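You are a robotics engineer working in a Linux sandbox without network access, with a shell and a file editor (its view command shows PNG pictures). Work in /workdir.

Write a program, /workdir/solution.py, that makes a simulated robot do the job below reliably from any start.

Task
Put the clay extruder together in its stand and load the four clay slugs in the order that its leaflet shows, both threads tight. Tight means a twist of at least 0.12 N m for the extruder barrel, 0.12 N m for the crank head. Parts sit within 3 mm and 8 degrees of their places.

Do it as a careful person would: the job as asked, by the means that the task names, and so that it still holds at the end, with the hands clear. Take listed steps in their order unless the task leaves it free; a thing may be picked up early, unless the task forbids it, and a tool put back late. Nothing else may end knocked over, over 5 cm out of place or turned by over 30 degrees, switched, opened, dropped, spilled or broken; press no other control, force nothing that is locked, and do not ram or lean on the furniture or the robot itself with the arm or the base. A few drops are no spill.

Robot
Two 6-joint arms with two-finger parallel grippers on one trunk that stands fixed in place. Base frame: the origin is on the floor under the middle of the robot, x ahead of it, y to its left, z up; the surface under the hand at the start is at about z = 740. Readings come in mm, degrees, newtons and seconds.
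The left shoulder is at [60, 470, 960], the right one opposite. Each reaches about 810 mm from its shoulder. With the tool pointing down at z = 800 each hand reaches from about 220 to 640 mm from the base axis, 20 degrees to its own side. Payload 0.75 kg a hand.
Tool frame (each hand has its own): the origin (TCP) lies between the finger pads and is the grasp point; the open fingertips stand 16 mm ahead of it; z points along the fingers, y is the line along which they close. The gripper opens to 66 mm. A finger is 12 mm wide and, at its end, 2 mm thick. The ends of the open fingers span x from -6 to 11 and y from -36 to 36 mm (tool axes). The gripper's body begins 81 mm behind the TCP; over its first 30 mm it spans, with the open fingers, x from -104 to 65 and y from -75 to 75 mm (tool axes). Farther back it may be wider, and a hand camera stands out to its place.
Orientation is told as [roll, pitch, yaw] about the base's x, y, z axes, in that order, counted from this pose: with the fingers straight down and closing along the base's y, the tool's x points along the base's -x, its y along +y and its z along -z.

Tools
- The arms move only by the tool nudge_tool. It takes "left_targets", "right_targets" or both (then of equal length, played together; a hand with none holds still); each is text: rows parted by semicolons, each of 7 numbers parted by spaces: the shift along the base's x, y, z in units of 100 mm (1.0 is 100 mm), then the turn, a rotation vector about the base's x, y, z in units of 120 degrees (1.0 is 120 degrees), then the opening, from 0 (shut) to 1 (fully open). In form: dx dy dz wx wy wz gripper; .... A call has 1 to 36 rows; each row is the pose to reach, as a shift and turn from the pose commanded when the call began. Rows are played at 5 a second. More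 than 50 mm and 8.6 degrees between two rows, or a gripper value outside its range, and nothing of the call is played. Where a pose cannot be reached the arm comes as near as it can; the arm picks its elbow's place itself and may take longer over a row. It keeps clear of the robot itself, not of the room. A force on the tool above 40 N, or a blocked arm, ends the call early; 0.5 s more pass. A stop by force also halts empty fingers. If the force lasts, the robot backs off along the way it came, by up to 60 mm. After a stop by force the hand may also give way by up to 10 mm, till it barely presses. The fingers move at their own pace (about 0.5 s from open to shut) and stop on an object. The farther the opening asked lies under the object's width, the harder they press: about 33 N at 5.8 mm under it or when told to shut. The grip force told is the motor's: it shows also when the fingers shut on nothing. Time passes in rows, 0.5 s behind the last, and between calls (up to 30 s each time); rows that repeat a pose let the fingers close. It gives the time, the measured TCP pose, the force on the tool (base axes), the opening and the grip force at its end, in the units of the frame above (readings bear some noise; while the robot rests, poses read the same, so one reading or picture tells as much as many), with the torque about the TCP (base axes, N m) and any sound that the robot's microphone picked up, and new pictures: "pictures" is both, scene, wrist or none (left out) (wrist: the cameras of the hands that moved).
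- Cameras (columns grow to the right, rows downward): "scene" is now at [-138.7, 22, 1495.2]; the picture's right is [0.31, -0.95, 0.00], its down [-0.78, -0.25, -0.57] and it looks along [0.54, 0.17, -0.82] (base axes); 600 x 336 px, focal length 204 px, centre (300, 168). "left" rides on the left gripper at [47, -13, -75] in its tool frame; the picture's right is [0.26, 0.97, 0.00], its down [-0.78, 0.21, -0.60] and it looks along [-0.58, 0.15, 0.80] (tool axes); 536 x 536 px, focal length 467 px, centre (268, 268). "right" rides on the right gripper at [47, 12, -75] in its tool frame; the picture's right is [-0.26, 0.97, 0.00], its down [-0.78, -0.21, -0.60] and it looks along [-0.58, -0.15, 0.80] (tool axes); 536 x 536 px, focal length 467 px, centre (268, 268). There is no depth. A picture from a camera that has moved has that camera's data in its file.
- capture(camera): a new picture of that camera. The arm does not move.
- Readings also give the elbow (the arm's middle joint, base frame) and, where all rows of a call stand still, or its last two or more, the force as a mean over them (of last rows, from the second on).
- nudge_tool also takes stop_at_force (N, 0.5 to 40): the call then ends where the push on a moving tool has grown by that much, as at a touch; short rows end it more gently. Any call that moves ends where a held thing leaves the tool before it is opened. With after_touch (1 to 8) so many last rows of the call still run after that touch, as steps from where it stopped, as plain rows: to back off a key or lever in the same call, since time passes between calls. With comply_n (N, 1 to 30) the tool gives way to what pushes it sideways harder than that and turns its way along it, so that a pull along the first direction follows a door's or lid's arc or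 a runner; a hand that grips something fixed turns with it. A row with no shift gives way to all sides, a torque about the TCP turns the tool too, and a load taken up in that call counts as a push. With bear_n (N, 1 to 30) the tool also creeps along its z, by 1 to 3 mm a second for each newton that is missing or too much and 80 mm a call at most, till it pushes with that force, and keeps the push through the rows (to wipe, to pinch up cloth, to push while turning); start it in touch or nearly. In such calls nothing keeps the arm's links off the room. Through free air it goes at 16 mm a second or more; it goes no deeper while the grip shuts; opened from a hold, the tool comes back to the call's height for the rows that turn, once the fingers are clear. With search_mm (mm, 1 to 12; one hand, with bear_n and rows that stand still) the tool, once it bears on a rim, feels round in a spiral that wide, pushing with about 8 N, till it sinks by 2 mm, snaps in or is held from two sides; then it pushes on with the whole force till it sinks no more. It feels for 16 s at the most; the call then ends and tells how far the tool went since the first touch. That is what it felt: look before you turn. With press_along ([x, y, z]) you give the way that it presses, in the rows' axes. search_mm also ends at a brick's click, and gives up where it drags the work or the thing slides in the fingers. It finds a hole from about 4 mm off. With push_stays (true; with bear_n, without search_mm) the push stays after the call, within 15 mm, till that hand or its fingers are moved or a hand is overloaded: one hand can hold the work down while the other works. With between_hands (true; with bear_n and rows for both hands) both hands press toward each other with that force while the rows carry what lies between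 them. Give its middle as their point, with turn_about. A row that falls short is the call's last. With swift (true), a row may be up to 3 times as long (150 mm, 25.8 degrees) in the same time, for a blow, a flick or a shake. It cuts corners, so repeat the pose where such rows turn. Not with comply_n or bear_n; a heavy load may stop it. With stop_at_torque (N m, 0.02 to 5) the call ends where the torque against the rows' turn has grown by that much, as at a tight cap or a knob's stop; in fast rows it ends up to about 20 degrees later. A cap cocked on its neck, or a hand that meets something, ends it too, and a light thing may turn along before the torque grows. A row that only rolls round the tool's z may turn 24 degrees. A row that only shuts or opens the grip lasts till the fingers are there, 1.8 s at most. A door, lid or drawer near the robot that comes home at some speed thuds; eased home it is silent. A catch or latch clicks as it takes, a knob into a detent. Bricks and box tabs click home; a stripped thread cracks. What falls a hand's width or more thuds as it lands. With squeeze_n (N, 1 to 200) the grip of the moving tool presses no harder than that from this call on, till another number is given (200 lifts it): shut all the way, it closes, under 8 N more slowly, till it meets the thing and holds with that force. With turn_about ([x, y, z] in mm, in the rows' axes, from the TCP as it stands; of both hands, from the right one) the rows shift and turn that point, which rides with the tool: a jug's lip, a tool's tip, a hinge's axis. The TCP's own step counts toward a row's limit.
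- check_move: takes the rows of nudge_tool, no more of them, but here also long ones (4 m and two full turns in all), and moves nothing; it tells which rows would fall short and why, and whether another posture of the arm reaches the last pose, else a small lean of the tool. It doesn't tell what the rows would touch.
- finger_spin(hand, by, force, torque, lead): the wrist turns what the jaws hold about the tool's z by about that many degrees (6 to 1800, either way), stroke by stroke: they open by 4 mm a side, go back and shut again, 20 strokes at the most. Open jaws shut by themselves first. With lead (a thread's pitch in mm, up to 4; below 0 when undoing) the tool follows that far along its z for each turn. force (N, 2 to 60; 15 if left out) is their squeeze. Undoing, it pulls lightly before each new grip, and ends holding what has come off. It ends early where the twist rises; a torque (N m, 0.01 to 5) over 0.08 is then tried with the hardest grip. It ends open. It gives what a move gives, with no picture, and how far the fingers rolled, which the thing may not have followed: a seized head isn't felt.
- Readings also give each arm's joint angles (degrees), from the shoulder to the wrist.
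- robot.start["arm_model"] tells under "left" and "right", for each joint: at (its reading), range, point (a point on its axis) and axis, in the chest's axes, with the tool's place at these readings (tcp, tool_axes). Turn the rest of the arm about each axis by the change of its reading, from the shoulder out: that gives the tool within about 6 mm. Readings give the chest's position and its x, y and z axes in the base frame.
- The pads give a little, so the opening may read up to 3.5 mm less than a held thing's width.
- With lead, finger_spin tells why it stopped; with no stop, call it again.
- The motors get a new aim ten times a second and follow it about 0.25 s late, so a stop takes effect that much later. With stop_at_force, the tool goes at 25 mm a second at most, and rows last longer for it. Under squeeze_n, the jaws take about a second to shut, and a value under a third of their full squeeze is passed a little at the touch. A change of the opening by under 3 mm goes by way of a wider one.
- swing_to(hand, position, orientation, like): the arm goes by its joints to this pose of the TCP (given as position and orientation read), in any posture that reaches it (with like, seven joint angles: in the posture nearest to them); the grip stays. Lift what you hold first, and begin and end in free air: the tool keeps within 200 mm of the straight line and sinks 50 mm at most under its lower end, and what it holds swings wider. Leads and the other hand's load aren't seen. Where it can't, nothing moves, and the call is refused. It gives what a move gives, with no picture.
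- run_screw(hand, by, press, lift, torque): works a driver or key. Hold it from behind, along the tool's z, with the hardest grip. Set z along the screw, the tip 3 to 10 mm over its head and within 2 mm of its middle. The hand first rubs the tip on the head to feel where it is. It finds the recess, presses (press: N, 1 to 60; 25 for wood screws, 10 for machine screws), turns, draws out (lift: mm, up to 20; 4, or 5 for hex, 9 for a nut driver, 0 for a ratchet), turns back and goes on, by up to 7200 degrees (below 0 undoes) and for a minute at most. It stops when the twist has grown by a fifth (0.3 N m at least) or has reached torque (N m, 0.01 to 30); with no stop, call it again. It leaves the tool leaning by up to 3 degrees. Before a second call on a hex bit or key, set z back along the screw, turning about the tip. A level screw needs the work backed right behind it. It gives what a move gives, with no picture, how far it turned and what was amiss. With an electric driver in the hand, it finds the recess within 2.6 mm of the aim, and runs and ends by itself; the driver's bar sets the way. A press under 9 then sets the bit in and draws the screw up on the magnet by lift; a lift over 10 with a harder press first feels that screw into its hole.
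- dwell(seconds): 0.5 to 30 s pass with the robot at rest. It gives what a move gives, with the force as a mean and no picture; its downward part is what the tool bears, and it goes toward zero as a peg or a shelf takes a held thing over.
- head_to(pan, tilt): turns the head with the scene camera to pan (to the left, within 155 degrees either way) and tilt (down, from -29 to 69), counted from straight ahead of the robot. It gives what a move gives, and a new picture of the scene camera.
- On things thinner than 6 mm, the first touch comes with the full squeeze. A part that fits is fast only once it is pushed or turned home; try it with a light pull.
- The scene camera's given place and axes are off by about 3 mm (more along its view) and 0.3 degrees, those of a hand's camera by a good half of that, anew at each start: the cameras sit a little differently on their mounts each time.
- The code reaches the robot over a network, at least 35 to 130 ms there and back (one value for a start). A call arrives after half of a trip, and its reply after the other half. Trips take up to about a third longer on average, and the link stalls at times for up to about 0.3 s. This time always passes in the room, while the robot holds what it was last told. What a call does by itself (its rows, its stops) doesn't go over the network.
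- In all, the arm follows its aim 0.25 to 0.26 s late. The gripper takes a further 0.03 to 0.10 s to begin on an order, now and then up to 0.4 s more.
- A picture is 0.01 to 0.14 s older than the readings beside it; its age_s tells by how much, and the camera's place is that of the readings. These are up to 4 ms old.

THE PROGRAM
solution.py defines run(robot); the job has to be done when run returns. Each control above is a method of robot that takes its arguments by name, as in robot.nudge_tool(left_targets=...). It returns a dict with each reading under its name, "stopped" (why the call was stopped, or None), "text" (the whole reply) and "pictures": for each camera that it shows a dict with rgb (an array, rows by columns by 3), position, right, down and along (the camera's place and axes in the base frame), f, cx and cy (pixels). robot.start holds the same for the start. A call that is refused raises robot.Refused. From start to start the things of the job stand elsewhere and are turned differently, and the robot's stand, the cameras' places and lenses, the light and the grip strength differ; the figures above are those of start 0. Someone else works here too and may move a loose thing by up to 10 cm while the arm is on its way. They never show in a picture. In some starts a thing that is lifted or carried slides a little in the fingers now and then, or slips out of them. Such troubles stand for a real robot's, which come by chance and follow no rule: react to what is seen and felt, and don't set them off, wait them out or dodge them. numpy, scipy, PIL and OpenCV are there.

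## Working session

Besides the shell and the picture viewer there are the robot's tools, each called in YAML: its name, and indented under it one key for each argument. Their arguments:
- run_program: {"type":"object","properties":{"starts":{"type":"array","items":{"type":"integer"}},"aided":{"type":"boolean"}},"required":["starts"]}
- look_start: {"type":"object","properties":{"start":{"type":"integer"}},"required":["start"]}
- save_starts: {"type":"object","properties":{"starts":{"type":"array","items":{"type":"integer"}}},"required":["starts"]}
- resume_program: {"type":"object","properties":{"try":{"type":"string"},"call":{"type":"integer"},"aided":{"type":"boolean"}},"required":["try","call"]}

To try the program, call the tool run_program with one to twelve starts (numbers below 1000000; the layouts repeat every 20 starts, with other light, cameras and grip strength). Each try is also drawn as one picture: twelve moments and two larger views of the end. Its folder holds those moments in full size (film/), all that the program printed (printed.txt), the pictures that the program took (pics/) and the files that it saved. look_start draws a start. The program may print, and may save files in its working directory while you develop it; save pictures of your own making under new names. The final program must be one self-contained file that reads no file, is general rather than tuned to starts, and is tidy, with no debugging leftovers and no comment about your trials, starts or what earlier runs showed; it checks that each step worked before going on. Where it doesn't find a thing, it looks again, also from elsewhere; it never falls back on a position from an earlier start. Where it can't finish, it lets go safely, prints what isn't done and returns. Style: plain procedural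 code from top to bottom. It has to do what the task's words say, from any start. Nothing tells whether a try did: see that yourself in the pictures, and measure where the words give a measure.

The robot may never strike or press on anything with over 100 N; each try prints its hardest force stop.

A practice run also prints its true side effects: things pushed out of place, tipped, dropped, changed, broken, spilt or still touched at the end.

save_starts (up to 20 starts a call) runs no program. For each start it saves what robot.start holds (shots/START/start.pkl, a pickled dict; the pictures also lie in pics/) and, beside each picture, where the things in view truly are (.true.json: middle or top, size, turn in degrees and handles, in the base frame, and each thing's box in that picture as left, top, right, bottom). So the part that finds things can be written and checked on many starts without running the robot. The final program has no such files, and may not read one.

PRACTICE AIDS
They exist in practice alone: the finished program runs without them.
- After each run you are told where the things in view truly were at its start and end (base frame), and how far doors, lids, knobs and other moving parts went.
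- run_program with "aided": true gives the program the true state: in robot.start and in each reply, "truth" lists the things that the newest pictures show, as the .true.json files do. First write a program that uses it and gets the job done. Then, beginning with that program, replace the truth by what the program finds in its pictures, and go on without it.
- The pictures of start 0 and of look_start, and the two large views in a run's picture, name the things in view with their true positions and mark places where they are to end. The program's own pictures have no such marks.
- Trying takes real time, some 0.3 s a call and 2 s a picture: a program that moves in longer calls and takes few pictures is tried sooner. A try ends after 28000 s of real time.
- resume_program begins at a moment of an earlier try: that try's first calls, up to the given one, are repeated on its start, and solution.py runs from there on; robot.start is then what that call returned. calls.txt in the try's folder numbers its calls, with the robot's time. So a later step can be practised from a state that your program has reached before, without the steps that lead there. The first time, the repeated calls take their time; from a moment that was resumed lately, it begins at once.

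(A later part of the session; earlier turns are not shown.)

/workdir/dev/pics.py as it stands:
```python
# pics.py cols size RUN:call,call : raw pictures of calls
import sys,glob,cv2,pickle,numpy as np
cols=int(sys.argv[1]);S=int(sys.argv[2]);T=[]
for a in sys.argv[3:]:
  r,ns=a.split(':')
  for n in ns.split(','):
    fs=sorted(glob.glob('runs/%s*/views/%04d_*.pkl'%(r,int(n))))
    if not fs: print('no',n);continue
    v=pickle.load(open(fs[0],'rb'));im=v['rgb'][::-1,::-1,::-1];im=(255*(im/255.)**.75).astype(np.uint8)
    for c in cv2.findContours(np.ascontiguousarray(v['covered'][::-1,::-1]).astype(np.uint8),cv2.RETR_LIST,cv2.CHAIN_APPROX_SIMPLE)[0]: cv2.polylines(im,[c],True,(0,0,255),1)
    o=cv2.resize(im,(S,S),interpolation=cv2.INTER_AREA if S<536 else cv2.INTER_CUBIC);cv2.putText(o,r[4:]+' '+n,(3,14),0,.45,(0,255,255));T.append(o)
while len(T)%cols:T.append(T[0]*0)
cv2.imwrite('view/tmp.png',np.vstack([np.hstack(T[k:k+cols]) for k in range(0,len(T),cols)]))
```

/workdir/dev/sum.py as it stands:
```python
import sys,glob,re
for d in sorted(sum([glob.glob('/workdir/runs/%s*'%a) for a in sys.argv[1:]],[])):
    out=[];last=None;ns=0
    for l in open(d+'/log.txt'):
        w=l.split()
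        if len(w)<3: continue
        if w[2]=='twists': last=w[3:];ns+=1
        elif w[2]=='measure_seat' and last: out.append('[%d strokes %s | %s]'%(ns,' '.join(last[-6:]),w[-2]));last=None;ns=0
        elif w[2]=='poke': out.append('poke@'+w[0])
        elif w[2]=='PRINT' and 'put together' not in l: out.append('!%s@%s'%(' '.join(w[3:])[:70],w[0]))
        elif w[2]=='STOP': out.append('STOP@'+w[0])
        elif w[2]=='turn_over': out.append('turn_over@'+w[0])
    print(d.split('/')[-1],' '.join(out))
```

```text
truly, at the start (base frame, mm): extruder nozzle middle [531.0, 7.0, 749.0], turned 32.0 degrees; die disc middle [350.0, -107.0, 757.0], turned -104.0 degrees; pink clay slug middle [368.0, 300.0, 747.0], turned -1.0 degrees; brass piston middle [360.0, -188.0, 748.0], turned 23.0 degrees; extruder barrel middle [449.0, 207.0, 783.0], turned -9.0 degrees; crank head middle [523.0, 206.0, 779.0], turned 106.0 degrees; label middle [393.0, 423.0, 802.0], turned -90.0 degrees; label stand middle [395.0, 423.0, 771.0], turned -90.0 degrees; die rest middle [350.0, -107.0, 747.0], turned -104.0 degrees; oval teal stone middle [365.0, -235.0, 745.0], turned -90.0 degrees; extruder stand middle [425.0, 85.0, 765.0], turned -90.0 degrees; round yellow stone middle [430.0, -235.0, 745.0], turned -105.0 degrees; pink mailer right inner wall middle [343.0, 513.0, 741.0], turned to -0.0 degrees (shut 90.0, open 0.0); small daisy stone middle [330.0, -282.0, 745.0], turned -70.0 degrees; purple teardrop stone middle [398.0, -284.0, 745.0], turned -115.0 degrees; square pink stone middle [465.0, -282.0, 745.0], turned -80.0 degrees
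truly, at the end (base frame, mm): extruder nozzle middle [425.0, 85.0, 791.0], turned 27.0 degrees; extruder barrel middle [425.0, 85.0, 833.0], turned -45.0 degrees; crank head middle [425.0, 85.0, 905.0], turned 49.0 degrees; label middle [393.0, 423.0, 802.0], turned -90.0 degrees; label stand middle [395.0, 423.0, 771.0], turned -90.0 degrees; brass necklace middle [394.0, -440.0, 753.0], turned -90.0 degrees; pink mailer right inner wall middle [343.0, 513.0, 741.0], turned to -0.0 degrees (shut 90.0, open 0.0); setting pad middle [395.0, -440.0, 745.0], turned -90.0 degrees; pink mailer right outer wall middle [343.0, 575.0, 741.0], turned to -0.0 degrees (shut 90.0, open 0.0); pink mailer right front ear middle [265.0, 584.0, 741.0], turned to -0.0 degrees (shut 90.0, open 0.0); pink mailer right back ear middle [421.0, 584.0, 741.0], turned to 0.0 degrees (shut 90.0, open 0.0); small daisy stone middle [330.0, -282.0, 745.0], turned -70.0 degrees; pink mailer right lid wing middle [503.0, 591.0, 741.0], turned to 0.0 degrees (shut 90.0, open 0.0); pink mailer middle [343.0, 685.0, 741.0], turned -90.0 degrees; pink mailer front wall middle [264.0, 685.0, 741.0], turned to 0.0 degrees (shut 90.0, open 0.0); pink mailer back wall middle [423.0, 685.0, 741.0], turned to -0.0 degrees (shut 90.0, open 0.0)
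truly, parts that move: pink mailer right inner wall turns from 90 (shut) to 0 (open) degrees: -0 at the start, -0 to -0 on the way, -0 at the end; pink mailer right outer wall turns from 90 (shut) to 0 (open) degrees: -0 at the start, -0 to -0 on the way, -0 at the end; pink mailer right front ear turns from 90 (shut) to 0 (open) degrees: -0 at the start, -0 to -0 on the way, -0 at the end; pink mailer right back ear turns from 90 (shut) to 0 (open) degrees: 0 at the start, 0 to 0 on the way, 0 at the end; pink mailer right lid wing turns from 90 (shut) to 0 (open) degrees: 0 at the start, 0 to 0 on the way, 0 at the end; pink mailer right wall top turns from 90 (shut) to 0 (open) degrees: -0 at the start, -0 to -0 on the way, -0 at the end; pink mailer front wall turns from 90 (shut) to 0 (open) degrees: 0 at the start, 0 to 0 on the way, 0 at the end; pink mailer back wall turns from 90 (shut) to 0 (open) degrees: -0 at the start, -0 to -0 on the way, -0 at the end
Trouble with the purple slug: the purple slug is no longer where it was
The extruder is put together and loaded, and both threads are tight.

start 312: the program ran to its end; ended at 1093 s after 582 calls; force stops 0; side effects: none; picture: runs/043_start312/film.png
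truly, at the start (base frame, mm): extruder nozzle middle [445.0, -150.0, 749.0], turned 69.0 degrees; pink clay slug middle [359.0, -28.0, 747.0], turned -175.0 degrees; black clay slug middle [296.0, 232.0, 747.0], turned 62.0 degrees; brass piston middle [455.0, -61.0, 748.0], turned -90.0 degrees; extruder barrel middle [464.0, -3.0, 783.0], turned 84.0 degrees; crank head middle [377.0, 257.0, 779.0], turned -127.0 degrees; die rest middle [274.0, -54.0, 747.0], turned -81.0 degrees; extruder stand middle [375.0, 85.0, 765.0], turned -90.0 degrees; round yellow stone middle [380.0, -235.0, 745.0], turned -105.0 degrees; oval teal stone middle [315.0, -235.0, 745.0], turned -90.0 degrees; purple teardrop stone middle [348.0, -284.0, 745.0], turned -115.0 degrees; square pink stone middle [415.0, -282.0, 745.0], turned -80.0 degrees; extruder leaflet middle [619.0, 68.0, 873.0], turned -90.0 degrees; label middle [343.0, 423.0, 802.0], turned -90.0 degrees; label stand middle [345.0, 423.0, 771.0], turned -90.0 degrees; brass necklace middle [344.0, -440.0, 753.0], turned -90.0 degrees
truly, at the end (base frame, mm): extruder nozzle middle [375.0, 85.0, 791.0], turned 87.0 degrees; extruder barrel middle [375.0, 85.0, 833.0], turned 103.0 degrees; crank head middle [375.0, 85.0, 904.0], turned -143.0 degrees; label middle [343.0, 423.0, 802.0], turned -90.0 degrees; label stand middle [345.0, 423.0, 771.0], turned -90.0 degrees; brass necklace middle [344.0, -440.0, 753.0], turned -90.0 degrees; setting pad middle [345.0, -440.0, 745.0], turned -90.0 degrees; pink mailer right inner wall middle [293.0, 513.0, 741.0], turned to -0.0 degrees (shut 90.0, open 0.0); pink mailer right outer wall middle [293.0, 575.0, 741.0], turned to -0.0 degrees (shut 90.0, open 0.0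); pink mailer right back ear middle [371.0, 584.0, 741.0], turned to 0.0 degrees (shut 90.0, open 0.0); pink mailer right front ear middle [215.0, 584.0, 741.0], turned to -0.0 degrees (shut 90.0, open 0.0); pink mailer right lid wing middle [453.0, 591.0, 741.0], turned to 0.0 degrees (shut 90.0, open 0.0); necklace leaflet middle [614.0, -440.0, 873.0], turned -90.0 degrees; pink mailer middle [293.0, 685.0, 741.0], turned -90.0 degrees; pink mailer back wall middle [373.0, 685.0, 741.0], turned to -0.0 degrees (shut 90.0, open 0.0); pink mailer front wall middle [213.0, 685.0, 741.0], turned to 0.0 degrees (shut 90.0, open 0.0)
truly, parts that move: pink mailer right inner wall turns from 90 (shut) to 0 (open) degrees: -0 at the start, -0 to -0 on the way, -0 at the end; pink mailer right wall top turns from 90 (shut) to 0 (open) degrees: -0 at the start, -0 to -0 on the way, -0 at the end; pink mailer right outer wall turns from 90 (shut) to 0 (open) degrees: -0 at the start, -0 to -0 on the way, -0 at the end; pink mailer right back ear turns from 90 (shut) to 0 (open) degrees: 0 at the start, 0 to 0 on the way, 0 at the end; pink mailer right front ear turns from 90 (shut) to 0 (open) degrees: -0 at the start, -0 to -0 on the way, -0 at the end; pink mailer right lid wing turns from 90 (shut) to 0 (open) degrees: 0 at the start, 0 to 0 on the way, 0 at the end; pink mailer back wall turns from 90 (shut) to 0 (open) degrees: -0 at the start, -0 to -0 on the way, -0 at the end; pink mailer front wall turns from 90 (shut) to 0 (open) degrees: 0 at the start, 0 to 0 on the way, 0 at the end
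The extruder is put together and loaded, and both threads are tight.

start 314: the program ran to its end; ended at 1147 s after 586 calls; force stops 0; side effects: none; picture: runs/043_start314/film.png
truly, at the start (base frame, mm): extruder nozzle middle [460.0, -272.0, 749.0], turned 77.0 degrees; die disc middle [381.0, -200.0, 757.0], turned -91.0 degrees; purple clay slug middle [410.0, 134.0, 747.0], turned -170.0 degrees; black clay slug middle [450.0, 129.0, 747.0], turned 43.0 degrees; extruder barrel middle [307.0, -176.0, 783.0], turned -143.0 degrees; crank head middle [314.0, 55.0, 779.0], turned 13.0 degrees; label middle [393.0, 323.0, 802.0], turned -90.0 degrees; die rest middle [381.0, -200.0, 747.0], turned -91.0 degrees; label stand middle [395.0, 323.0, 771.0], turned -90.0 degrees; extruder stand middle [425.0, -15.0, 765.0], turned -90.0 degrees; oval teal stone middle [365.0, -335.0, 745.0], turned -90.0 degrees; round yellow stone middle [430.0, -335.0, 745.0], turned -105.0 degrees; small daisy stone middle [330.0, -382.0, 745.0], turned -70.0 degrees; purple teardrop stone middle [398.0, -384.0, 745.0], turned -115.0 degrees; square pink stone middle [465.0, -382.0, 745.0], turned -80.0 degrees; pink mailer right inner wall middle [343.0, 413.0, 741.0], turned to -0.0 degrees (shut 90.0, open 0.0)
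truly, at the end (base frame, mm): extruder nozzle middle [425.0, -15.0, 791.0], turned 147.0 degrees; extruder barrel middle [425.0, -15.0, 833.0], turned -65.0 degrees; crank head middle [425.0, -15.0, 904.0], turned -40.0 degrees; label middle [393.0, 323.0, 802.0], turned -90.0 degrees; pink mailer right outer wall middle [343.0, 475.0, 741.0], turned to -0.0 degrees (shut 90.0, open 0.0); brass necklace middle [394.0, -540.0, 753.0], turned -90.0 degrees; pink mailer right inner wall middle [343.0, 413.0, 741.0], turned to -0.0 degrees (shut 90.0, open 0.0); small daisy stone middle [330.0, -382.0, 745.0], turned -70.0 degrees; pink mailer right front ear middle [265.0, 484.0, 741.0], turned to -0.0 degrees (shut 90.0, open 0.0); setting pad middle [395.0, -540.0, 745.0], turned -90.0 degrees; purple teardrop stone middle [398.0, -384.0, 745.0], turned -115.0 degrees; pink mailer right back ear middle [421.0, 484.0, 741.0], turned to 0.0 degrees (shut 90.0, open 0.0); pink mailer middle [343.0, 585.0, 741.0], turned -90.0 degrees; label stand middle [395.0, 323.0, 771.0], turned -90.0 degrees; oval teal stone middle [365.0, -335.0, 745.0], turned -90.0 degrees; pink mailer front wall middle [264.0, 585.0, 741.0], turned to 0.0 degrees (shut 90.0, open 0.0)
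truly, parts that move: pink mailer right inner wall turns from 90 (shut) to 0 (open) degrees: -0 at the start, -0 to -0 on the way, -0 at the end; pink mailer right outer wall turns from 90 (shut) to 0 (open) degrees: -0 at the start, -0 to -0 on the way, -0 at the end; pink mailer right front ear turns from 90 (shut) to 0 (open) degrees: -0 at the start, -0 to -0 on the way, -0 at the end; pink mailer right back ear turns from 90 (shut) to 0 (open) degrees: 0 at the start, 0 to 0 on the way, 0 at the end; pink mailer front wall turns from 90 (shut) to 0 (open) degrees: 0 at the start, 0 to 0 on the way, 0 at the end; pink mailer back wall turns from 90 (shut) to 0 (open) degrees: -0 at the start, -0 to -0 on the way, -0 at the end; pink mailer right lid wing turns from 90 (shut) to 0 (open) degrees: 0 at the start, 0 to 0 on the way, 0 at the end; pink mailer right wall top turns from 90 (shut) to 0 (open) degrees: -0 at the start, -0 to -0 on the way, -0 at the end
The extruder is put together and loaded, and both threads are tight.

start 315: the program ran to its end; ended at 1255 s after 633 calls; force stops 0; side effects: none; picture: runs/043_start315/film.png
truly, at the start (base frame, mm): extruder nozzle middle [273.0, 90.0, 749.0], turned 95.0 degrees; purple clay slug middle [519.0, -133.0, 747.0], turned 172.0 degrees; white clay slug middle [447.0, -5.0, 747.0], turned 166.0 degrees; black clay slug middle [548.0, -34.0, 747.0], turned -89.0 degrees; brass piston middle [369.0, 78.0, 748.0], turned 47.0 degrees; extruder barrel middle [552.0, -388.0, 783.0], turned -164.0 degrees; crank head middle [439.0, 62.0, 779.0], turned -17.0 degrees; label middle [393.0, 223.0, 802.0], turned -90.0 degrees; label stand middle [395.0, 223.0, 771.0], turned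 -90.0 degrees; extruder stand middle [425.0, -115.0, 765.0], turned -90.0 degrees; pink mailer right inner wall middle [343.0, 313.0, 741.0], turned to -0.0 degrees (shut 90.0, open 0.0); pink mailer right wall top middle [343.0, 344.0, 741.0], turned to -0.0 degrees (shut 90.0, open 0.0); die rest middle [425.0, -325.0, 747.0], turned -115.0 degrees; pink mailer right outer wall middle [343.0, 375.0, 741.0], turned to -0.0 degrees (shut 90.0, open 0.0); pink mailer right front ear middle [265.0, 384.0, 741.0], turned to -0.0 degrees (shut 90.0, open 0.0); pink mailer right back ear middle [421.0, 384.0, 741.0], turned to 0.0 degrees (shut 90.0, open 0.0)
truly, at the end (base frame, mm): extruder nozzle middle [425.0, -115.0, 791.0], turned 28.0 degrees; extruder barrel middle [425.0, -115.0, 833.0], turned -105.0 degrees; crank head middle [425.0, -115.0, 905.0], turned -36.0 degrees; small daisy stone middle [330.0, -482.0, 745.0], turned -70.0 degrees; oval teal stone middle [365.0, -435.0, 745.0], turned -90.0 degrees; pink mailer middle [343.0, 485.0, 741.0], turned -90.0 degrees; purple teardrop stone middle [398.0, -484.0, 745.0], turned -115.0 degrees; pink mailer front wall middle [264.0, 485.0, 741.0], turned to 0.0 degrees (shut 90.0, open 0.0); round yellow stone middle [430.0, -435.0, 745.0], turned -105.0 degrees; pink mailer back wall middle [423.0, 485.0, 741.0], turned to -0.0 degrees (shut 90.0, open 0.0); pink mailer right outer wall middle [343.0, 375.0, 741.0], turned to -0.0 degrees (shut 90.0, open 0.0); pink mailer right front ear middle [265.0, 384.0, 741.0], turned to -0.0 degrees (shut 90.0, open 0.0); square pink stone middle [465.0, -482.0, 745.0], turned -80.0 degrees; pink mailer left outer wall middle [343.0, 595.0, 741.0], turned to -0.0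 degrees (shut 90.0, open 0.0); pink mailer right back ear middle [421.0, 384.0, 741.0], turned to 0.0 degrees (shut 90.0, open 0.0); pink mailer left front ear middle [265.0, 586.0, 741.0], turned to -0.0 degrees (shut 90.0, open 0.0)
truly, parts that move: pink mailer right inner wall turns from 90 (shut) to 0 (open) degrees: -0 at the start, -0 to -0 on the way, -0 at the end; pink mailer right wall top turns from 90 (shut) to 0 (open) degrees: -0 at the start, -0 to -0 on the way, -0 at the end; pink mailer right outer wall turns from 90 (shut) to 0 (open) degrees: -0 at the start, -0 to -0 on the way, -0 at the end; pink mailer right front ear turns from 90 (shut) to 0 (open) degrees: -0 at the start, -0 to -0 on the way, -0 at the end; pink mailer right back ear turns from 90 (shut) to 0 (open) degrees: 0 at the start, 0 to 0 on the way, 0 at the end; pink mailer front wall turns from 90 (shut) to 0 (open) degrees: 0 at the start, 0 to 0 on the way, 0 at the end; pink mailer back wall turns from 90 (shut) to 0 (open) degrees: -0 at the start, -0 to -0 on the way, -0 at the end; pink mailer left outer wall turns from 90 (shut) to 0 (open) degrees: -0 at the start, -0 to -0 on the way, -0 at the end
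The extruder is put together and loaded, and both threads are tight.

start 317: the program ran to its end; ended at 1145 s after 594 calls; force stops 0; side effects: none; picture: runs/043_start317/film.png
truly, at the start (base frame, mm): extruder nozzle middle [284.0, -110.0, 749.0], turned 69.0 degrees; die disc middle [380.0, -232.0, 757.0], turned -109.0 degrees; purple clay slug middle [519.0, -51.0, 747.0], turned 174.0 degrees; white clay slug middle [478.0, 200.0, 747.0], turned -57.0 degrees; pink clay slug middle [334.0, 46.0, 747.0], turned -67.0 degrees; black clay slug middle [460.0, 118.0, 747.0], turned -64.0 degrees; brass piston middle [342.0, 146.0, 748.0], turned -1.0 degrees; extruder barrel middle [528.0, -93.0, 783.0], turned 1.0 degrees; crank head middle [415.0, 123.0, 779.0], turned -1.0 degrees; extruder stand middle [425.0, -15.0, 765.0], turned -90.0 degrees; label middle [393.0, 323.0, 802.0], turned -90.0 degrees; die rest middle [380.0, -232.0, 747.0], turned -109.0 degrees; label stand middle [395.0, 323.0, 771.0], turned -90.0 degrees; extruder leaflet middle [678.0, -23.0, 873.0], turned -85.0 degrees; pink mailer right inner wall middle [343.0, 413.0, 741.0], turned to -0.0 degrees (shut 90.0, open 0.0); small daisy stone middle [330.0, -382.0, 745.0], turned -70.0 degrees
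truly, at the end (base frame, mm): extruder nozzle middle [425.0, -15.0, 791.0], turned 27.0 degrees; brass piston middle [425.0, -15.0, 858.0], turned -42.0 degrees; extruder barrel middle [425.0, -15.0, 833.0], turned 71.0 degrees; crank head middle [425.0, -15.0, 904.0], turned 36.0 degrees; label middle [393.0, 323.0, 802.0], turned -90.0 degrees; pink mailer right outer wall middle [343.0, 475.0, 741.0], turned to -0.0 degrees (shut 90.0, open 0.0); brass necklace middle [394.0, -540.0, 753.0], turned -90.0 degrees; pink mailer right inner wall middle [343.0, 413.0, 741.0], turned to -0.0 degrees (shut 90.0, open 0.0); small daisy stone middle [330.0, -382.0, 745.0], turned -70.0 degrees; pink mailer right front ear middle [265.0, 484.0, 741.0], turned to -0.0 degrees (shut 90.0, open 0.0); setting pad middle [395.0, -540.0, 745.0], turned -90.0 degrees; pink mailer right back ear middle [421.0, 484.0, 741.0], turned to 0.0 degrees (shut 90.0, open 0.0); purple teardrop stone middle [398.0, -384.0, 745.0], turned -115.0 degrees; label stand middle [395.0, 323.0, 771.0], turned -90.0 degrees; pink mailer middle [343.0, 585.0, 741.0], turned -90.0 degrees; oval teal stone middle [365.0, -335.0, 745.0], turned -90.0 degrees
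truly, parts that move: pink mailer right inner wall turns from 90 (shut) to 0 (open) degrees: -0 at the start, -0 to -0 on the way, -0 at the end; pink mailer right outer wall turns from 90 (shut) to 0 (open) degrees: -0 at the start, -0 to -0 on the way, -0 at the end; pink mailer right wall top turns from 90 (shut) to 0 (open) degrees: -0 at the start, -0 to -0 on the way, -0 at the end; pink mailer right front ear turns from 90 (shut) to 0 (open) degrees: -0 at the start, -0 to -0 on the way, -0 at the end; pink mailer right back ear turns from 90 (shut) to 0 (open) degrees: 0 at the start, 0 to 0 on the way, 0 at the end; pink mailer front wall turns from 90 (shut) to 0 (open) degrees: 0 at the start, 0 to 0 on the way, 0 at the end; pink mailer back wall turns from 90 (shut) to 0 (open) degrees: -0 at the start, -0 to -0 on the way, -0 at the end; pink mailer right lid wing turns from 90 (shut) to 0 (open) degrees: 0 at the start, 0 to 0 on the way, 0 at the end
The extruder is put together and loaded, and both threads are tight.

start 318: the program ran to its end; ended at 1351 s after 712 calls; force stops 0; side effects: none; picture: runs/043_start318/film.png
truly, at the start (base frame, mm): extruder nozzle middle [549.0, -182.0, 749.0], turned -124.0 degrees; die disc middle [606.0, -36.0, 757.0], turned -101.0 degrees; purple clay slug middle [370.0, -64.0, 747.0], turned 85.0 degrees; white clay slug middle [408.0, 191.0, 747.0], turned 56.0 degrees; pink clay slug middle [322.0, 3.0, 747.0], turned 174.0 degrees; black clay slug middle [499.0, 194.0, 747.0], turned -72.0 degrees; brass piston middle [361.0, -126.0, 748.0], turned -28.0 degrees; extruder barrel middle [395.0, -235.0, 783.0], turned 67.0 degrees; crank head middle [555.0, 225.0,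 779.0], turned 19.0 degrees; extruder stand middle [475.0, 35.0, 765.0], turned -90.0 degrees; oval teal stone middle [415.0, -285.0, 745.0], turned -90.0 degrees; small daisy stone middle [380.0, -332.0, 745.0], turned -70.0 degrees; round yellow stone middle [480.0, -285.0, 745.0], turned -105.0 degrees; label middle [443.0, 373.0, 802.0], turned -90.0 degrees; purple teardrop stone middle [448.0, -334.0, 745.0], turned -115.0 degrees; label stand middle [445.0, 373.0, 771.0], turned -90.0 degrees
truly, at the end (base frame, mm): extruder nozzle middle [475.0, 35.0, 791.0], turned -152.0 degrees; extruder barrel middle [475.0, 35.0, 833.0], turned 30.0 degrees; crank head middle [475.0, 35.0, 904.0], turned 42.0 degrees; label middle [443.0, 373.0, 802.0], turned -90.0 degrees; pink mailer right inner wall middle [393.0, 463.0, 741.0], turned to -0.0 degrees (shut 90.0, open 0.0); pink mailer right front ear middle [315.0, 534.0, 741.0], turned to -0.0 degrees (shut 90.0, open 0.0); brass necklace middle [444.0, -490.0, 753.0], turned -90.0 degrees; pink mailer right outer wall middle [393.0, 525.0, 741.0], turned to -0.0 degrees (shut 90.0, open 0.0); setting pad middle [445.0, -490.0, 745.0], turned -90.0 degrees; label stand middle [445.0, 373.0, 771.0], turned -90.0 degrees; small daisy stone middle [380.0, -332.0, 745.0], turned -70.0 degrees; pink mailer right back ear middle [471.0, 534.0, 741.0], turned to 0.0 degrees (shut 90.0, open 0.0); pink mailer front wall middle [313.0, 635.0, 741.0], turned to 0.0 degrees (shut 90.0, open 0.0); pink mailer middle [393.0, 635.0, 741.0], turned -90.0 degrees; purple teardrop stone middle [448.0, -334.0, 745.0], turned -115.0 degrees; pink mailer back wall middle [473.0, 635.0, 741.0], turned to -0.0 degrees (shut 90.0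, open 0.0)
truly, parts that move: pink mailer right inner wall turns from 90 (shut) to 0 (open) degrees: -0 at the start, -0 to -0 on the way, -0 at the end; pink mailer right wall top turns from 90 (shut) to 0 (open) degrees: -0 at the start, -0 to -0 on the way, -0 at the end; pink mailer right front ear turns from 90 (shut) to 0 (open) degrees: -0 at the start, -0 to -0 on the way, -0 at the end; pink mailer right outer wall turns from 90 (shut) to 0 (open) degrees: -0 at the start, -0 to -0 on the way, -0 at the end; pink mailer right back ear turns from 90 (shut) to 0 (open) degrees: 0 at the start, 0 to 0 on the way, 0 at the end; pink mailer front wall turns from 90 (shut) to 0 (open) degrees: 0 at the start, 0 to 0 on the way, 0 at the end; pink mailer back wall turns from 90 (shut) to 0 (open) degrees: -0 at the start, -0 to -0 on the way, -0 at the end; pink mailer right lid wing turns from 90 (shut) to 0 (open) degrees: 0 at the start, 0 to 0 on the way, 0 at the end
The extruder is put together and loaded, and both threads are tight.
```

```bash
cd /workdir && python3 dev/sum.py 043; awk '$1>=52' runs/043_start307/log.txt | cut -c1-250 | grep -v "fit fit_part\|fit fallen" | head -120
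```

```text
043_start300 [4 strokes 27 25 27 22 25 23 | -0.73] poke@367 [9 strokes 20 19 15 17 | 1.01]
043_start302 [4 strokes 26 23 21 19 44 47 | 0.38] [7 strokes 30 26 32 28 32 30 | 0.77]
043_start304 [4 strokes 29 30 25 24 48 42 | 0.65] poke@415 [7 strokes 26 24 23 22 35 33 | 0.90]
043_start305 [4 strokes 24 19 22 18 49 43 | 1.05] !Trouble with the black slug: the black slug is no longer where it was@337 poke@370 [6 strokes 16 15 22 24 37 32 | 0.07]
043_start307 STOP@44 !Trouble with the nozzle: the left arm was stopped: stopped in row 15 (@45 !Trouble with the nozzle: the left arm was stopped: out of reach@67 !Trouble with the nozzle: the left arm was stopped: out of reach@87 !Trouble with the nozzle: the left arm was stopped: out of reach@103 !Trouble with the nozzle: the left arm was stopped: out of reach@121 !Trouble with the nozzle: the nozzle is no longer where it was@127 !Stopped, because the nozzle could not be put in its place. Not done: t@130
043_start309 [4 strokes 23 23 22 24 55 52 | 0.84] [7 strokes 30 23 33 29 31 32 | 0.64]
043_start310 [4 strokes 24 20 28 25 41 38 | 0.80] !Trouble with the purple slug: the purple slug is no longer where it wa@281 [7 strokes 25 24 28 28 33 31 | 0.52]
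043_start312 [4 strokes 25 22 21 22 37 37 | 0.06] [7 strokes 21 20 23 20 26 23 | 0.26]
043_start314 [4 strokes 25 25 30 29 41 41 | 0.61] [7 strokes 22 22 30 26 33 28 | 0.46]
043_start315 [4 strokes 17 19 29 29 24 23 | -0.87] poke@400 [7 strokes 25 24 31 26 28 27 | 0.63]
043_start317 [4 strokes 26 24 25 23 38 36 | 0.88] [10 strokes 33 28 | 0.08]
043_start318 [8 strokes 25 21 23 21 41 40 | 0.49] [13 strokes 28 28 32 26 21 22 | 1.58]
  52  130.1   travel left 5s miss [-1.4 -1.4  0.1]
  53  130.9 look_at  left [435.6 110.3 763. ] 270 0.00
  54  136.2   travel left 5s miss [0.5 0.1 0.6]
  55  137.1 look_at  left [434. 110. 763.] 270 0.00
  56  139.3   travel left 2s miss [-0.7 -0.4  0.8]
  57  140.0 look_at  left [205.  137.2 749. ] 270 -70.00
  58  148.1   travel left 8s miss [-0.4 -0.5  0.1]
  59  148.9 look_at  left [205.  287.2 749. ] 270 -70.00
  60  151.9   travel left 3s miss [ 0.1 -0.4 -1.7]
  62  159.0   travel left 6s miss [0.6 0.  1.3]
  62  159.0 look_at  right [205.  -12.8 749. ] 270 70.00
  63  165.9   travel right 7s miss [-1.7 -1.1  1.5]
  65  173.6   travel right 7s miss [ 0.5 -0.4 -0.9]
  65  173.6 look_at  left [205.  437.2 749. ] 270 -70.00
  66  177.7 TEXT nudge_tool left hand out of reach, approached as far as the arm can: row 17 (row 17: the arm would meet the robot's body; short by 4.0 mm and 2.0 degrees)
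  67  178.5 look_at TROUBLE the left arm was stopped: out of reach
  67  178.5 locate TROUBLE the left arm was stopped: out of reach
  67  178.5 PRINT Trouble with the nozzle: the left arm was stopped: out of reach
  67  178.5 recover 
  68  183.3   travel left 5s miss [ 0.3 -0.4  0.6]
  69  184.4 locate   nozzle
  69  184.4 look_at  left [423.3 107.9 763. ] 270 0.00
  70  189.4   travel left 5s miss [-0.3 -1.7 -0.3]
  71  190.1 look_at  left [440.2 121.4 763. ] 270 0.00
  72  195.3   travel left 5s miss [1.7 0.5 0.3]
  73  196.1 look_at  left [438. 101. 763.] 220 50.00
  74  204.4   travel left 8s miss [-0.7 -0.8  1. ]
  75  205.2 look_at  left [434. 110. 763.] 270 0.00
  76  210.4   travel left 5s miss [ 0.7 -0.  -1.4]
  77  211.2 look_at  left [205.  137.2 749. ] 270 -70.00
  78  219.2   travel left 8s miss [-0.2 -0.1 -0.8]
  79  220.0 look_at  left [205.  287.2 749. ] 270 -70.00
  80  223.0   travel left 3s miss [ 0.5  0.2 -1. ]
  82  230.1   travel left 6s miss [0.6 1.1 0.2]
  82  230.1 look_at  right [205.  -12.8 749. ] 270 70.00
  83  237.0   travel right 7s miss [-1.  -0.8  2.7]
  85  244.8   travel right 7s miss [ 0.3 -1.5 -0.3]
  85  244.8 look_at  left [205.  437.2 749. ] 270 -70.00
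  86  249.0 TEXT nudge_tool left hand out of reach, approached as far as the arm can: row 17 (row 17: the arm would meet the robot's body; short by 4.0 mm and 2.0 degrees)
  87  249.8 look_at TROUBLE the left arm was stopped: out of reach
  87  249.8 locate TROUBLE the left arm was stopped: out of reach
  87  249.8 PRINT Trouble with the nozzle: the left arm was stopped: out of reach
  87  249.8 recover 
  88  254.6   travel left 5s miss [0.9 0.3 0.5]
  89  255.7 locate   nozzle
  89  255.7 look_at  left [423.3 107.9 763. ] 270 0.00
  90  260.8   travel left 5s miss [0.1 0.2 0.8]
  91  261.5 look_at  left [434. 110. 763.] 270 0.00
  92  266.9   travel left 5s miss [ 0.7 -0.3  1. ]
  93  267.7 look_at  left [205.  137.2 749. ] 270 -70.00
  94  275.8   travel left 8s miss [ 0.2 -0.1 -0.2]
  95  276.5 look_at  left [205.  287.2 749. ] 270 -70.00
  96  279.5   travel left 3s miss [ 0.7 -1.5 -0.3]
  98  286.6   travel left 6s miss [ 0.4 -0.5  0.5]
  98  286.6 look_at  right [205.  -12.8 749. ] 270 70.00
  99  293.5   travel right 7s miss [-1.  -1.1  1.4]
 101  301.3   travel right 7s miss [ 0.6 -0.1 -0.1]
 101  301.3 look_at  left [205.  437.2 749. ] 270 -70.00
 102  305.3 TEXT nudge_tool left hand out of reach, approached as far as the arm can: row 17 (row 17: the arm would meet the robot's body; short by 4.0 mm and 2.0 degrees)
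 103  306.1 look_at TROUBLE the left arm was stopped: out of reach
 103  306.1 locate TROUBLE the left arm was stopped: out of reach
 103  306.1 PRINT Trouble with the nozzle: the left arm was stopped: out of reach
 103  306.1 recover 
 104  311.0   travel left 5s miss [0.5 0.1 0.5]
 105  312.1 locate   nozzle
 105  312.1 look_at  left [423.3 107.9 763. ] 270 0.00
 106  317.0   travel left 5s miss [-0.5 -1.4 -1. ]
 107  317.8 look_at  left [445.  115.2 763. ] 270 0.00
 108  322.6   travel left 5s miss [-0.1  0.2 -0.2]
 109  323.4 look_at  left [434. 110. 763.] 270 0.00
 110  325.7   travel left 2s miss [-0.2  0.8 -0.7]
 111  326.5 look_at  left [205.  137.2 749. ] 270 -70.00
 112  334.5   travel left 8s miss [-1.2 -0.1 -0.8]
 113  335.3 look_at  left [205.  287.2 749. ] 270 -70.00
 114  338.3   travel left 3s miss [ 0.5  1.2 -0.9]
 116  345.5   travel left 6s miss [-0.6 -0.3  0.5]
 116  345.5 look_at  right [205.  -12.8 749. ] 270 70.00
 117  352.4   travel right 7s miss [-1.7 -0.6  1.9]
 119  360.1   travel right 7s miss [ 0.6 -1.3 -0.3]
 119  360.1 look_at  left [205.  437.2 749. ] 270 -70.00
 120  364.5 TEXT nudge_tool left hand out of reach, approached as far as the arm can: row 17 (row 17: the arm would meet the robot's body; short by 4.0 mm and 2.0 degrees)
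 121  365.3 look_at TROUBLE the left arm was stopped: out of reach
 121  365.3 locate TROUBLE the left arm was stopped: out of reach
 121  365.3 PRINT Trouble with the nozzle: the left arm was stopped: out of reach
 121  365.3 recover 
 122  370.1   travel left 5s miss [-0.3 -0.8  1.5]
 123  371.2 locate   nozzle
 123  371.2 look_at  left [423.3 107.9 763. ] 270 0.00
 124  376.2   travel left 5s miss [ 0.1 -0.9 -0.7]
 125  377.0   plan  nozzle -> {score=9.86 arm=left R=R[ 52.4 172.2   0. ]}
 125  377.0 pick  left nozzle (10 3 16) R[ 52.4 172.2   0. ]
 126  382.3   travel left 5s miss [-1.3  1.3 -5.8]
 127  383.1 pick TROUBLE the nozzle is no longer where it was
 127  383.1 PRINT Trouble with the nozzle: the nozzle is no longer where it was
 127  383.1 recover 
 129  385.7   fingers 66.0 -> 66.0 0.1
 130  388.6   rise 70 [-0.5  0.4 69.5]
 130  388.6 PRINT Stopped, because the nozzle could not be put in its place. Not done: the nozzle, the die, the barrel, the purple slug, the white slug, the pink slug, the black slug, the piston, the crank.
 130  388.6 recover 
 131  393.3   travel left 5s miss [-0.5 -0.9 -0.5]
```

View /workdir/runs/043_start307/film.png

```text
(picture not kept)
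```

```bash
cd /workdir && awk '$1>=36 && $1<=56' runs/043_start307/log.txt | cut -c1-230 | head -70;  awk '$1>=125 && $1<=127' runs/043_start307/log.txt | cut -c1-230; python3 dev/pics.py 3 536 043_start307:50,53,55,71,125,127; ls runs/043_start307/views | tr '\n' ' '
```

```text
  36   95.2   fit fit_part share 0.85 n 125 p [300.4 188.7 741. ] r [-0.  -0.  33.8] sd [0.5 0.3 1.2 0.5 0.5 1.4] from [302. 188. 740.]
  36   95.2   plan  nozzle -> {score=9.86 arm=left R=R[ 84.8 158.8   0. ]}
  36   95.2 pick  left nozzle (10 3 16) R[ 84.8 158.8   0. ]
  37   98.3   travel left 3s miss [ 0.2 -0.  -1.2]
  38   99.1   fit fit_part share 0.95 n 289 p [301.4 188.5 741.9] r [ 0.2 -0.  33.3] sd [0.1 0.1 0.2 0.3 0.3 0.4] from [300.4 188.7 741. ]
  39  101.1   steer 2.5 4 1.0,-0.2,-16.4/0.6 0.1,0.2,-0.1/0.1 | lead [-0.  -0.   0.   0.  -0.1 -0.1]
  40  102.7   steer 1.1 1.3 0.1,0.3,-8.1/0.1 -0.5,-0.0,1.1/0.2 | lead [ 0.  -0.1  0.1 -0.1 -0.  -0. ]
  41  103.9   fingers 0 -> 31.2 32.8
  42  105.8 put_in  left nozzle
  43  106.6   fit measure_load share 0.89 n 280 p [ 3.1 -0.1 14.7] r [127.4 127.1   0.1] sd [0.1 0.  0.1 0.3 0.2 0.3] from [ 3.4  0.  15. ]
  44  110.3 STOP nudge_tool stopped in row 15 (left hand): the held thing left the tool; the commanded pose is now the measured one
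  44  110.3 TEXT nudge_tool stopped in row 15 (left hand): the held thing left the tool; the commanded pose is now the measured one
  45  111.1 line_up TROUBLE the left arm was stopped: stopped in row 15 (left hand): the held thing left the tool; the commanded pose is now the measured one
  45  111.1 put_in TROUBLE the left arm was stopped: stopped in row 15 (left hand): the held thing left the tool; the commanded pose is now the measured one
  45  111.1 PRINT Trouble with the nozzle: the left arm was stopped: stopped in row 15 (left hand): the held thing left the tool; the commanded pose is now the measured one
  45  111.1 recover 
  45  111.1 note_loss  left
  46  113.3   rise 30 [ 0.6 -0.2 29.2]
  48  116.3   fingers 66.0 -> 66.0 0.0
  49  119.4   rise 70 [-1.   0.5 69.2]
  50  124.0   travel left 5s miss [-0.9  0.3  0.1]
  51  125.1 locate   nozzle
  51  125.1 look_at  left [423.3 107.9 763. ] 270 0.00
  52  130.1   travel left 5s miss [-1.4 -1.4  0.1]
  53  130.9   fit fit_part share 0.43 n 55 p [437.4 120.  754.8] r [ 0.  0. 40.] sd [1.5 0.4 2.2 0.5 0.5 2.7] from [427.6 108.8 754. ]
  53  130.9   fit fit_part share 0.29 n 56 p [452.2 119.6 754.4] r [-0.   0.  13.1] sd [1.8 0.4 2.3 0.5 0.5 4.7] from [455.9 108.8 754. ]
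  53  130.9   fit fallen nozzle lean 95 hd -124 share 0.50 n 75 p [438.9 124.2 767.3] r [ 97.6  55.  -91.9] sd [1.6 0.3 2.5 1.5 2.2 1.3] from [427.6 108.8 764.8]
  53  130.9   fit fallen nozzle lean 90 hd -84 share 0.49 n 68 p [455.5 128.7 765.1] r [ 67.   69.4 -61.4] sd [2.2 0.3 2.8 1.1 3.6 1.2] from [455.9 108.8 764.8]
  53  130.9 look_at  left [435.6 110.3 763. ] 270 0.00
  54  136.2   travel left 5s miss [0.5 0.1 0.6]
  55  137.1 look_at  left [434. 110. 763.] 270 0.00
  56  139.3   travel left 2s miss [-0.7 -0.4  0.8]
 125  377.0   fit fit_part share 0.51 n 49 p [443.9 121.4 754.2] r [ 0.  -0.  13.2] sd [1.7 0.3 2.3 0.5 0.5 4.2] from [455.8 108.7 754. ]
 125  377.0   fit fit_part share 0.75 n 47 p [439.5 121.2 755. ] r [-0.  -0.  -3.9] sd [1.5 0.3 2.2 0.5 0.5 2.6] from [427.5 108.7 754. ]
 125  377.0   fit fallen nozzle lean 90 hd 155 share 0.45 n 57 p [465.3 108.8 764.4] r [ 108.6  -60.  -123. ] sd [1.7 0.6 2.3 5.2 2.8 2.1] from [455.8 108.7 764.8]
 125  377.0   fit fallen nozzle lean 96 hd -124 share 0.53 n 71 p [439.3 123.9 767.5] r [ 98.2  54.7 -90.8] sd [1.6 0.3 2.5 1.5 2.2 1.4] from [427.5 108.7 764.8]
 125  377.0   plan  nozzle -> {score=9.86 arm=left R=R[ 52.4 172.2   0. ]}
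 125  377.0 pick  left nozzle (10 3 16) R[ 52.4 172.2   0. ]
 126  382.3   travel left 5s miss [-1.3  1.3 -5.8]
 127  383.1   fit fallen nozzle lean 3 hd 103 share 0.24 n 289 p [436.  116.7 754.2] r [-3.1 -0.9 -5.5] sd [0.2 0.1 0.3 0.7 0.7 0.7] from [439.5 121.2 764. ]
 127  383.1 pick TROUBLE the nozzle is no longer where it was
 127  383.1 PRINT Trouble with the nozzle: the nozzle is no longer where it was
 127  383.1 recover 
no 50
no 55
0007_001.pkl 0009_002.pkl 0011_003.pkl 0013_004.pkl 0015_005.pkl 0018_006.pkl 0020_007.pkl 0022_008.pkl 0024_009.pkl 0026_010.pkl 0030_011.pkl 0033_012.pkl 0033_013.pkl 0033_014.pkl 0033_015.pkl 0036_016.pkl 0038_017.pkl 0043_018.pkl 0053_019.pkl 0053_020.pkl 0053_021.pkl 0071_022.pkl 0071_023.pkl 0073_024.pkl 0073_025.pkl 0073_026.pkl 0073_027.pkl 0073_028.pkl 0073_029.pkl 0073_030.pkl 0073_031.pkl 0073_032.pkl 0073_033.pkl 0075_034.pkl 0075_035.pkl 0091_036.pkl 0091_037.pkl 0091_038.pkl 0091_039.pkl 0107_040.pkl 0107_041.pkl 0107_042.pkl 0107_043.pkl 0125_044.pkl 0125_045.pkl 0125_046.pkl 0127_047.pkl 
```

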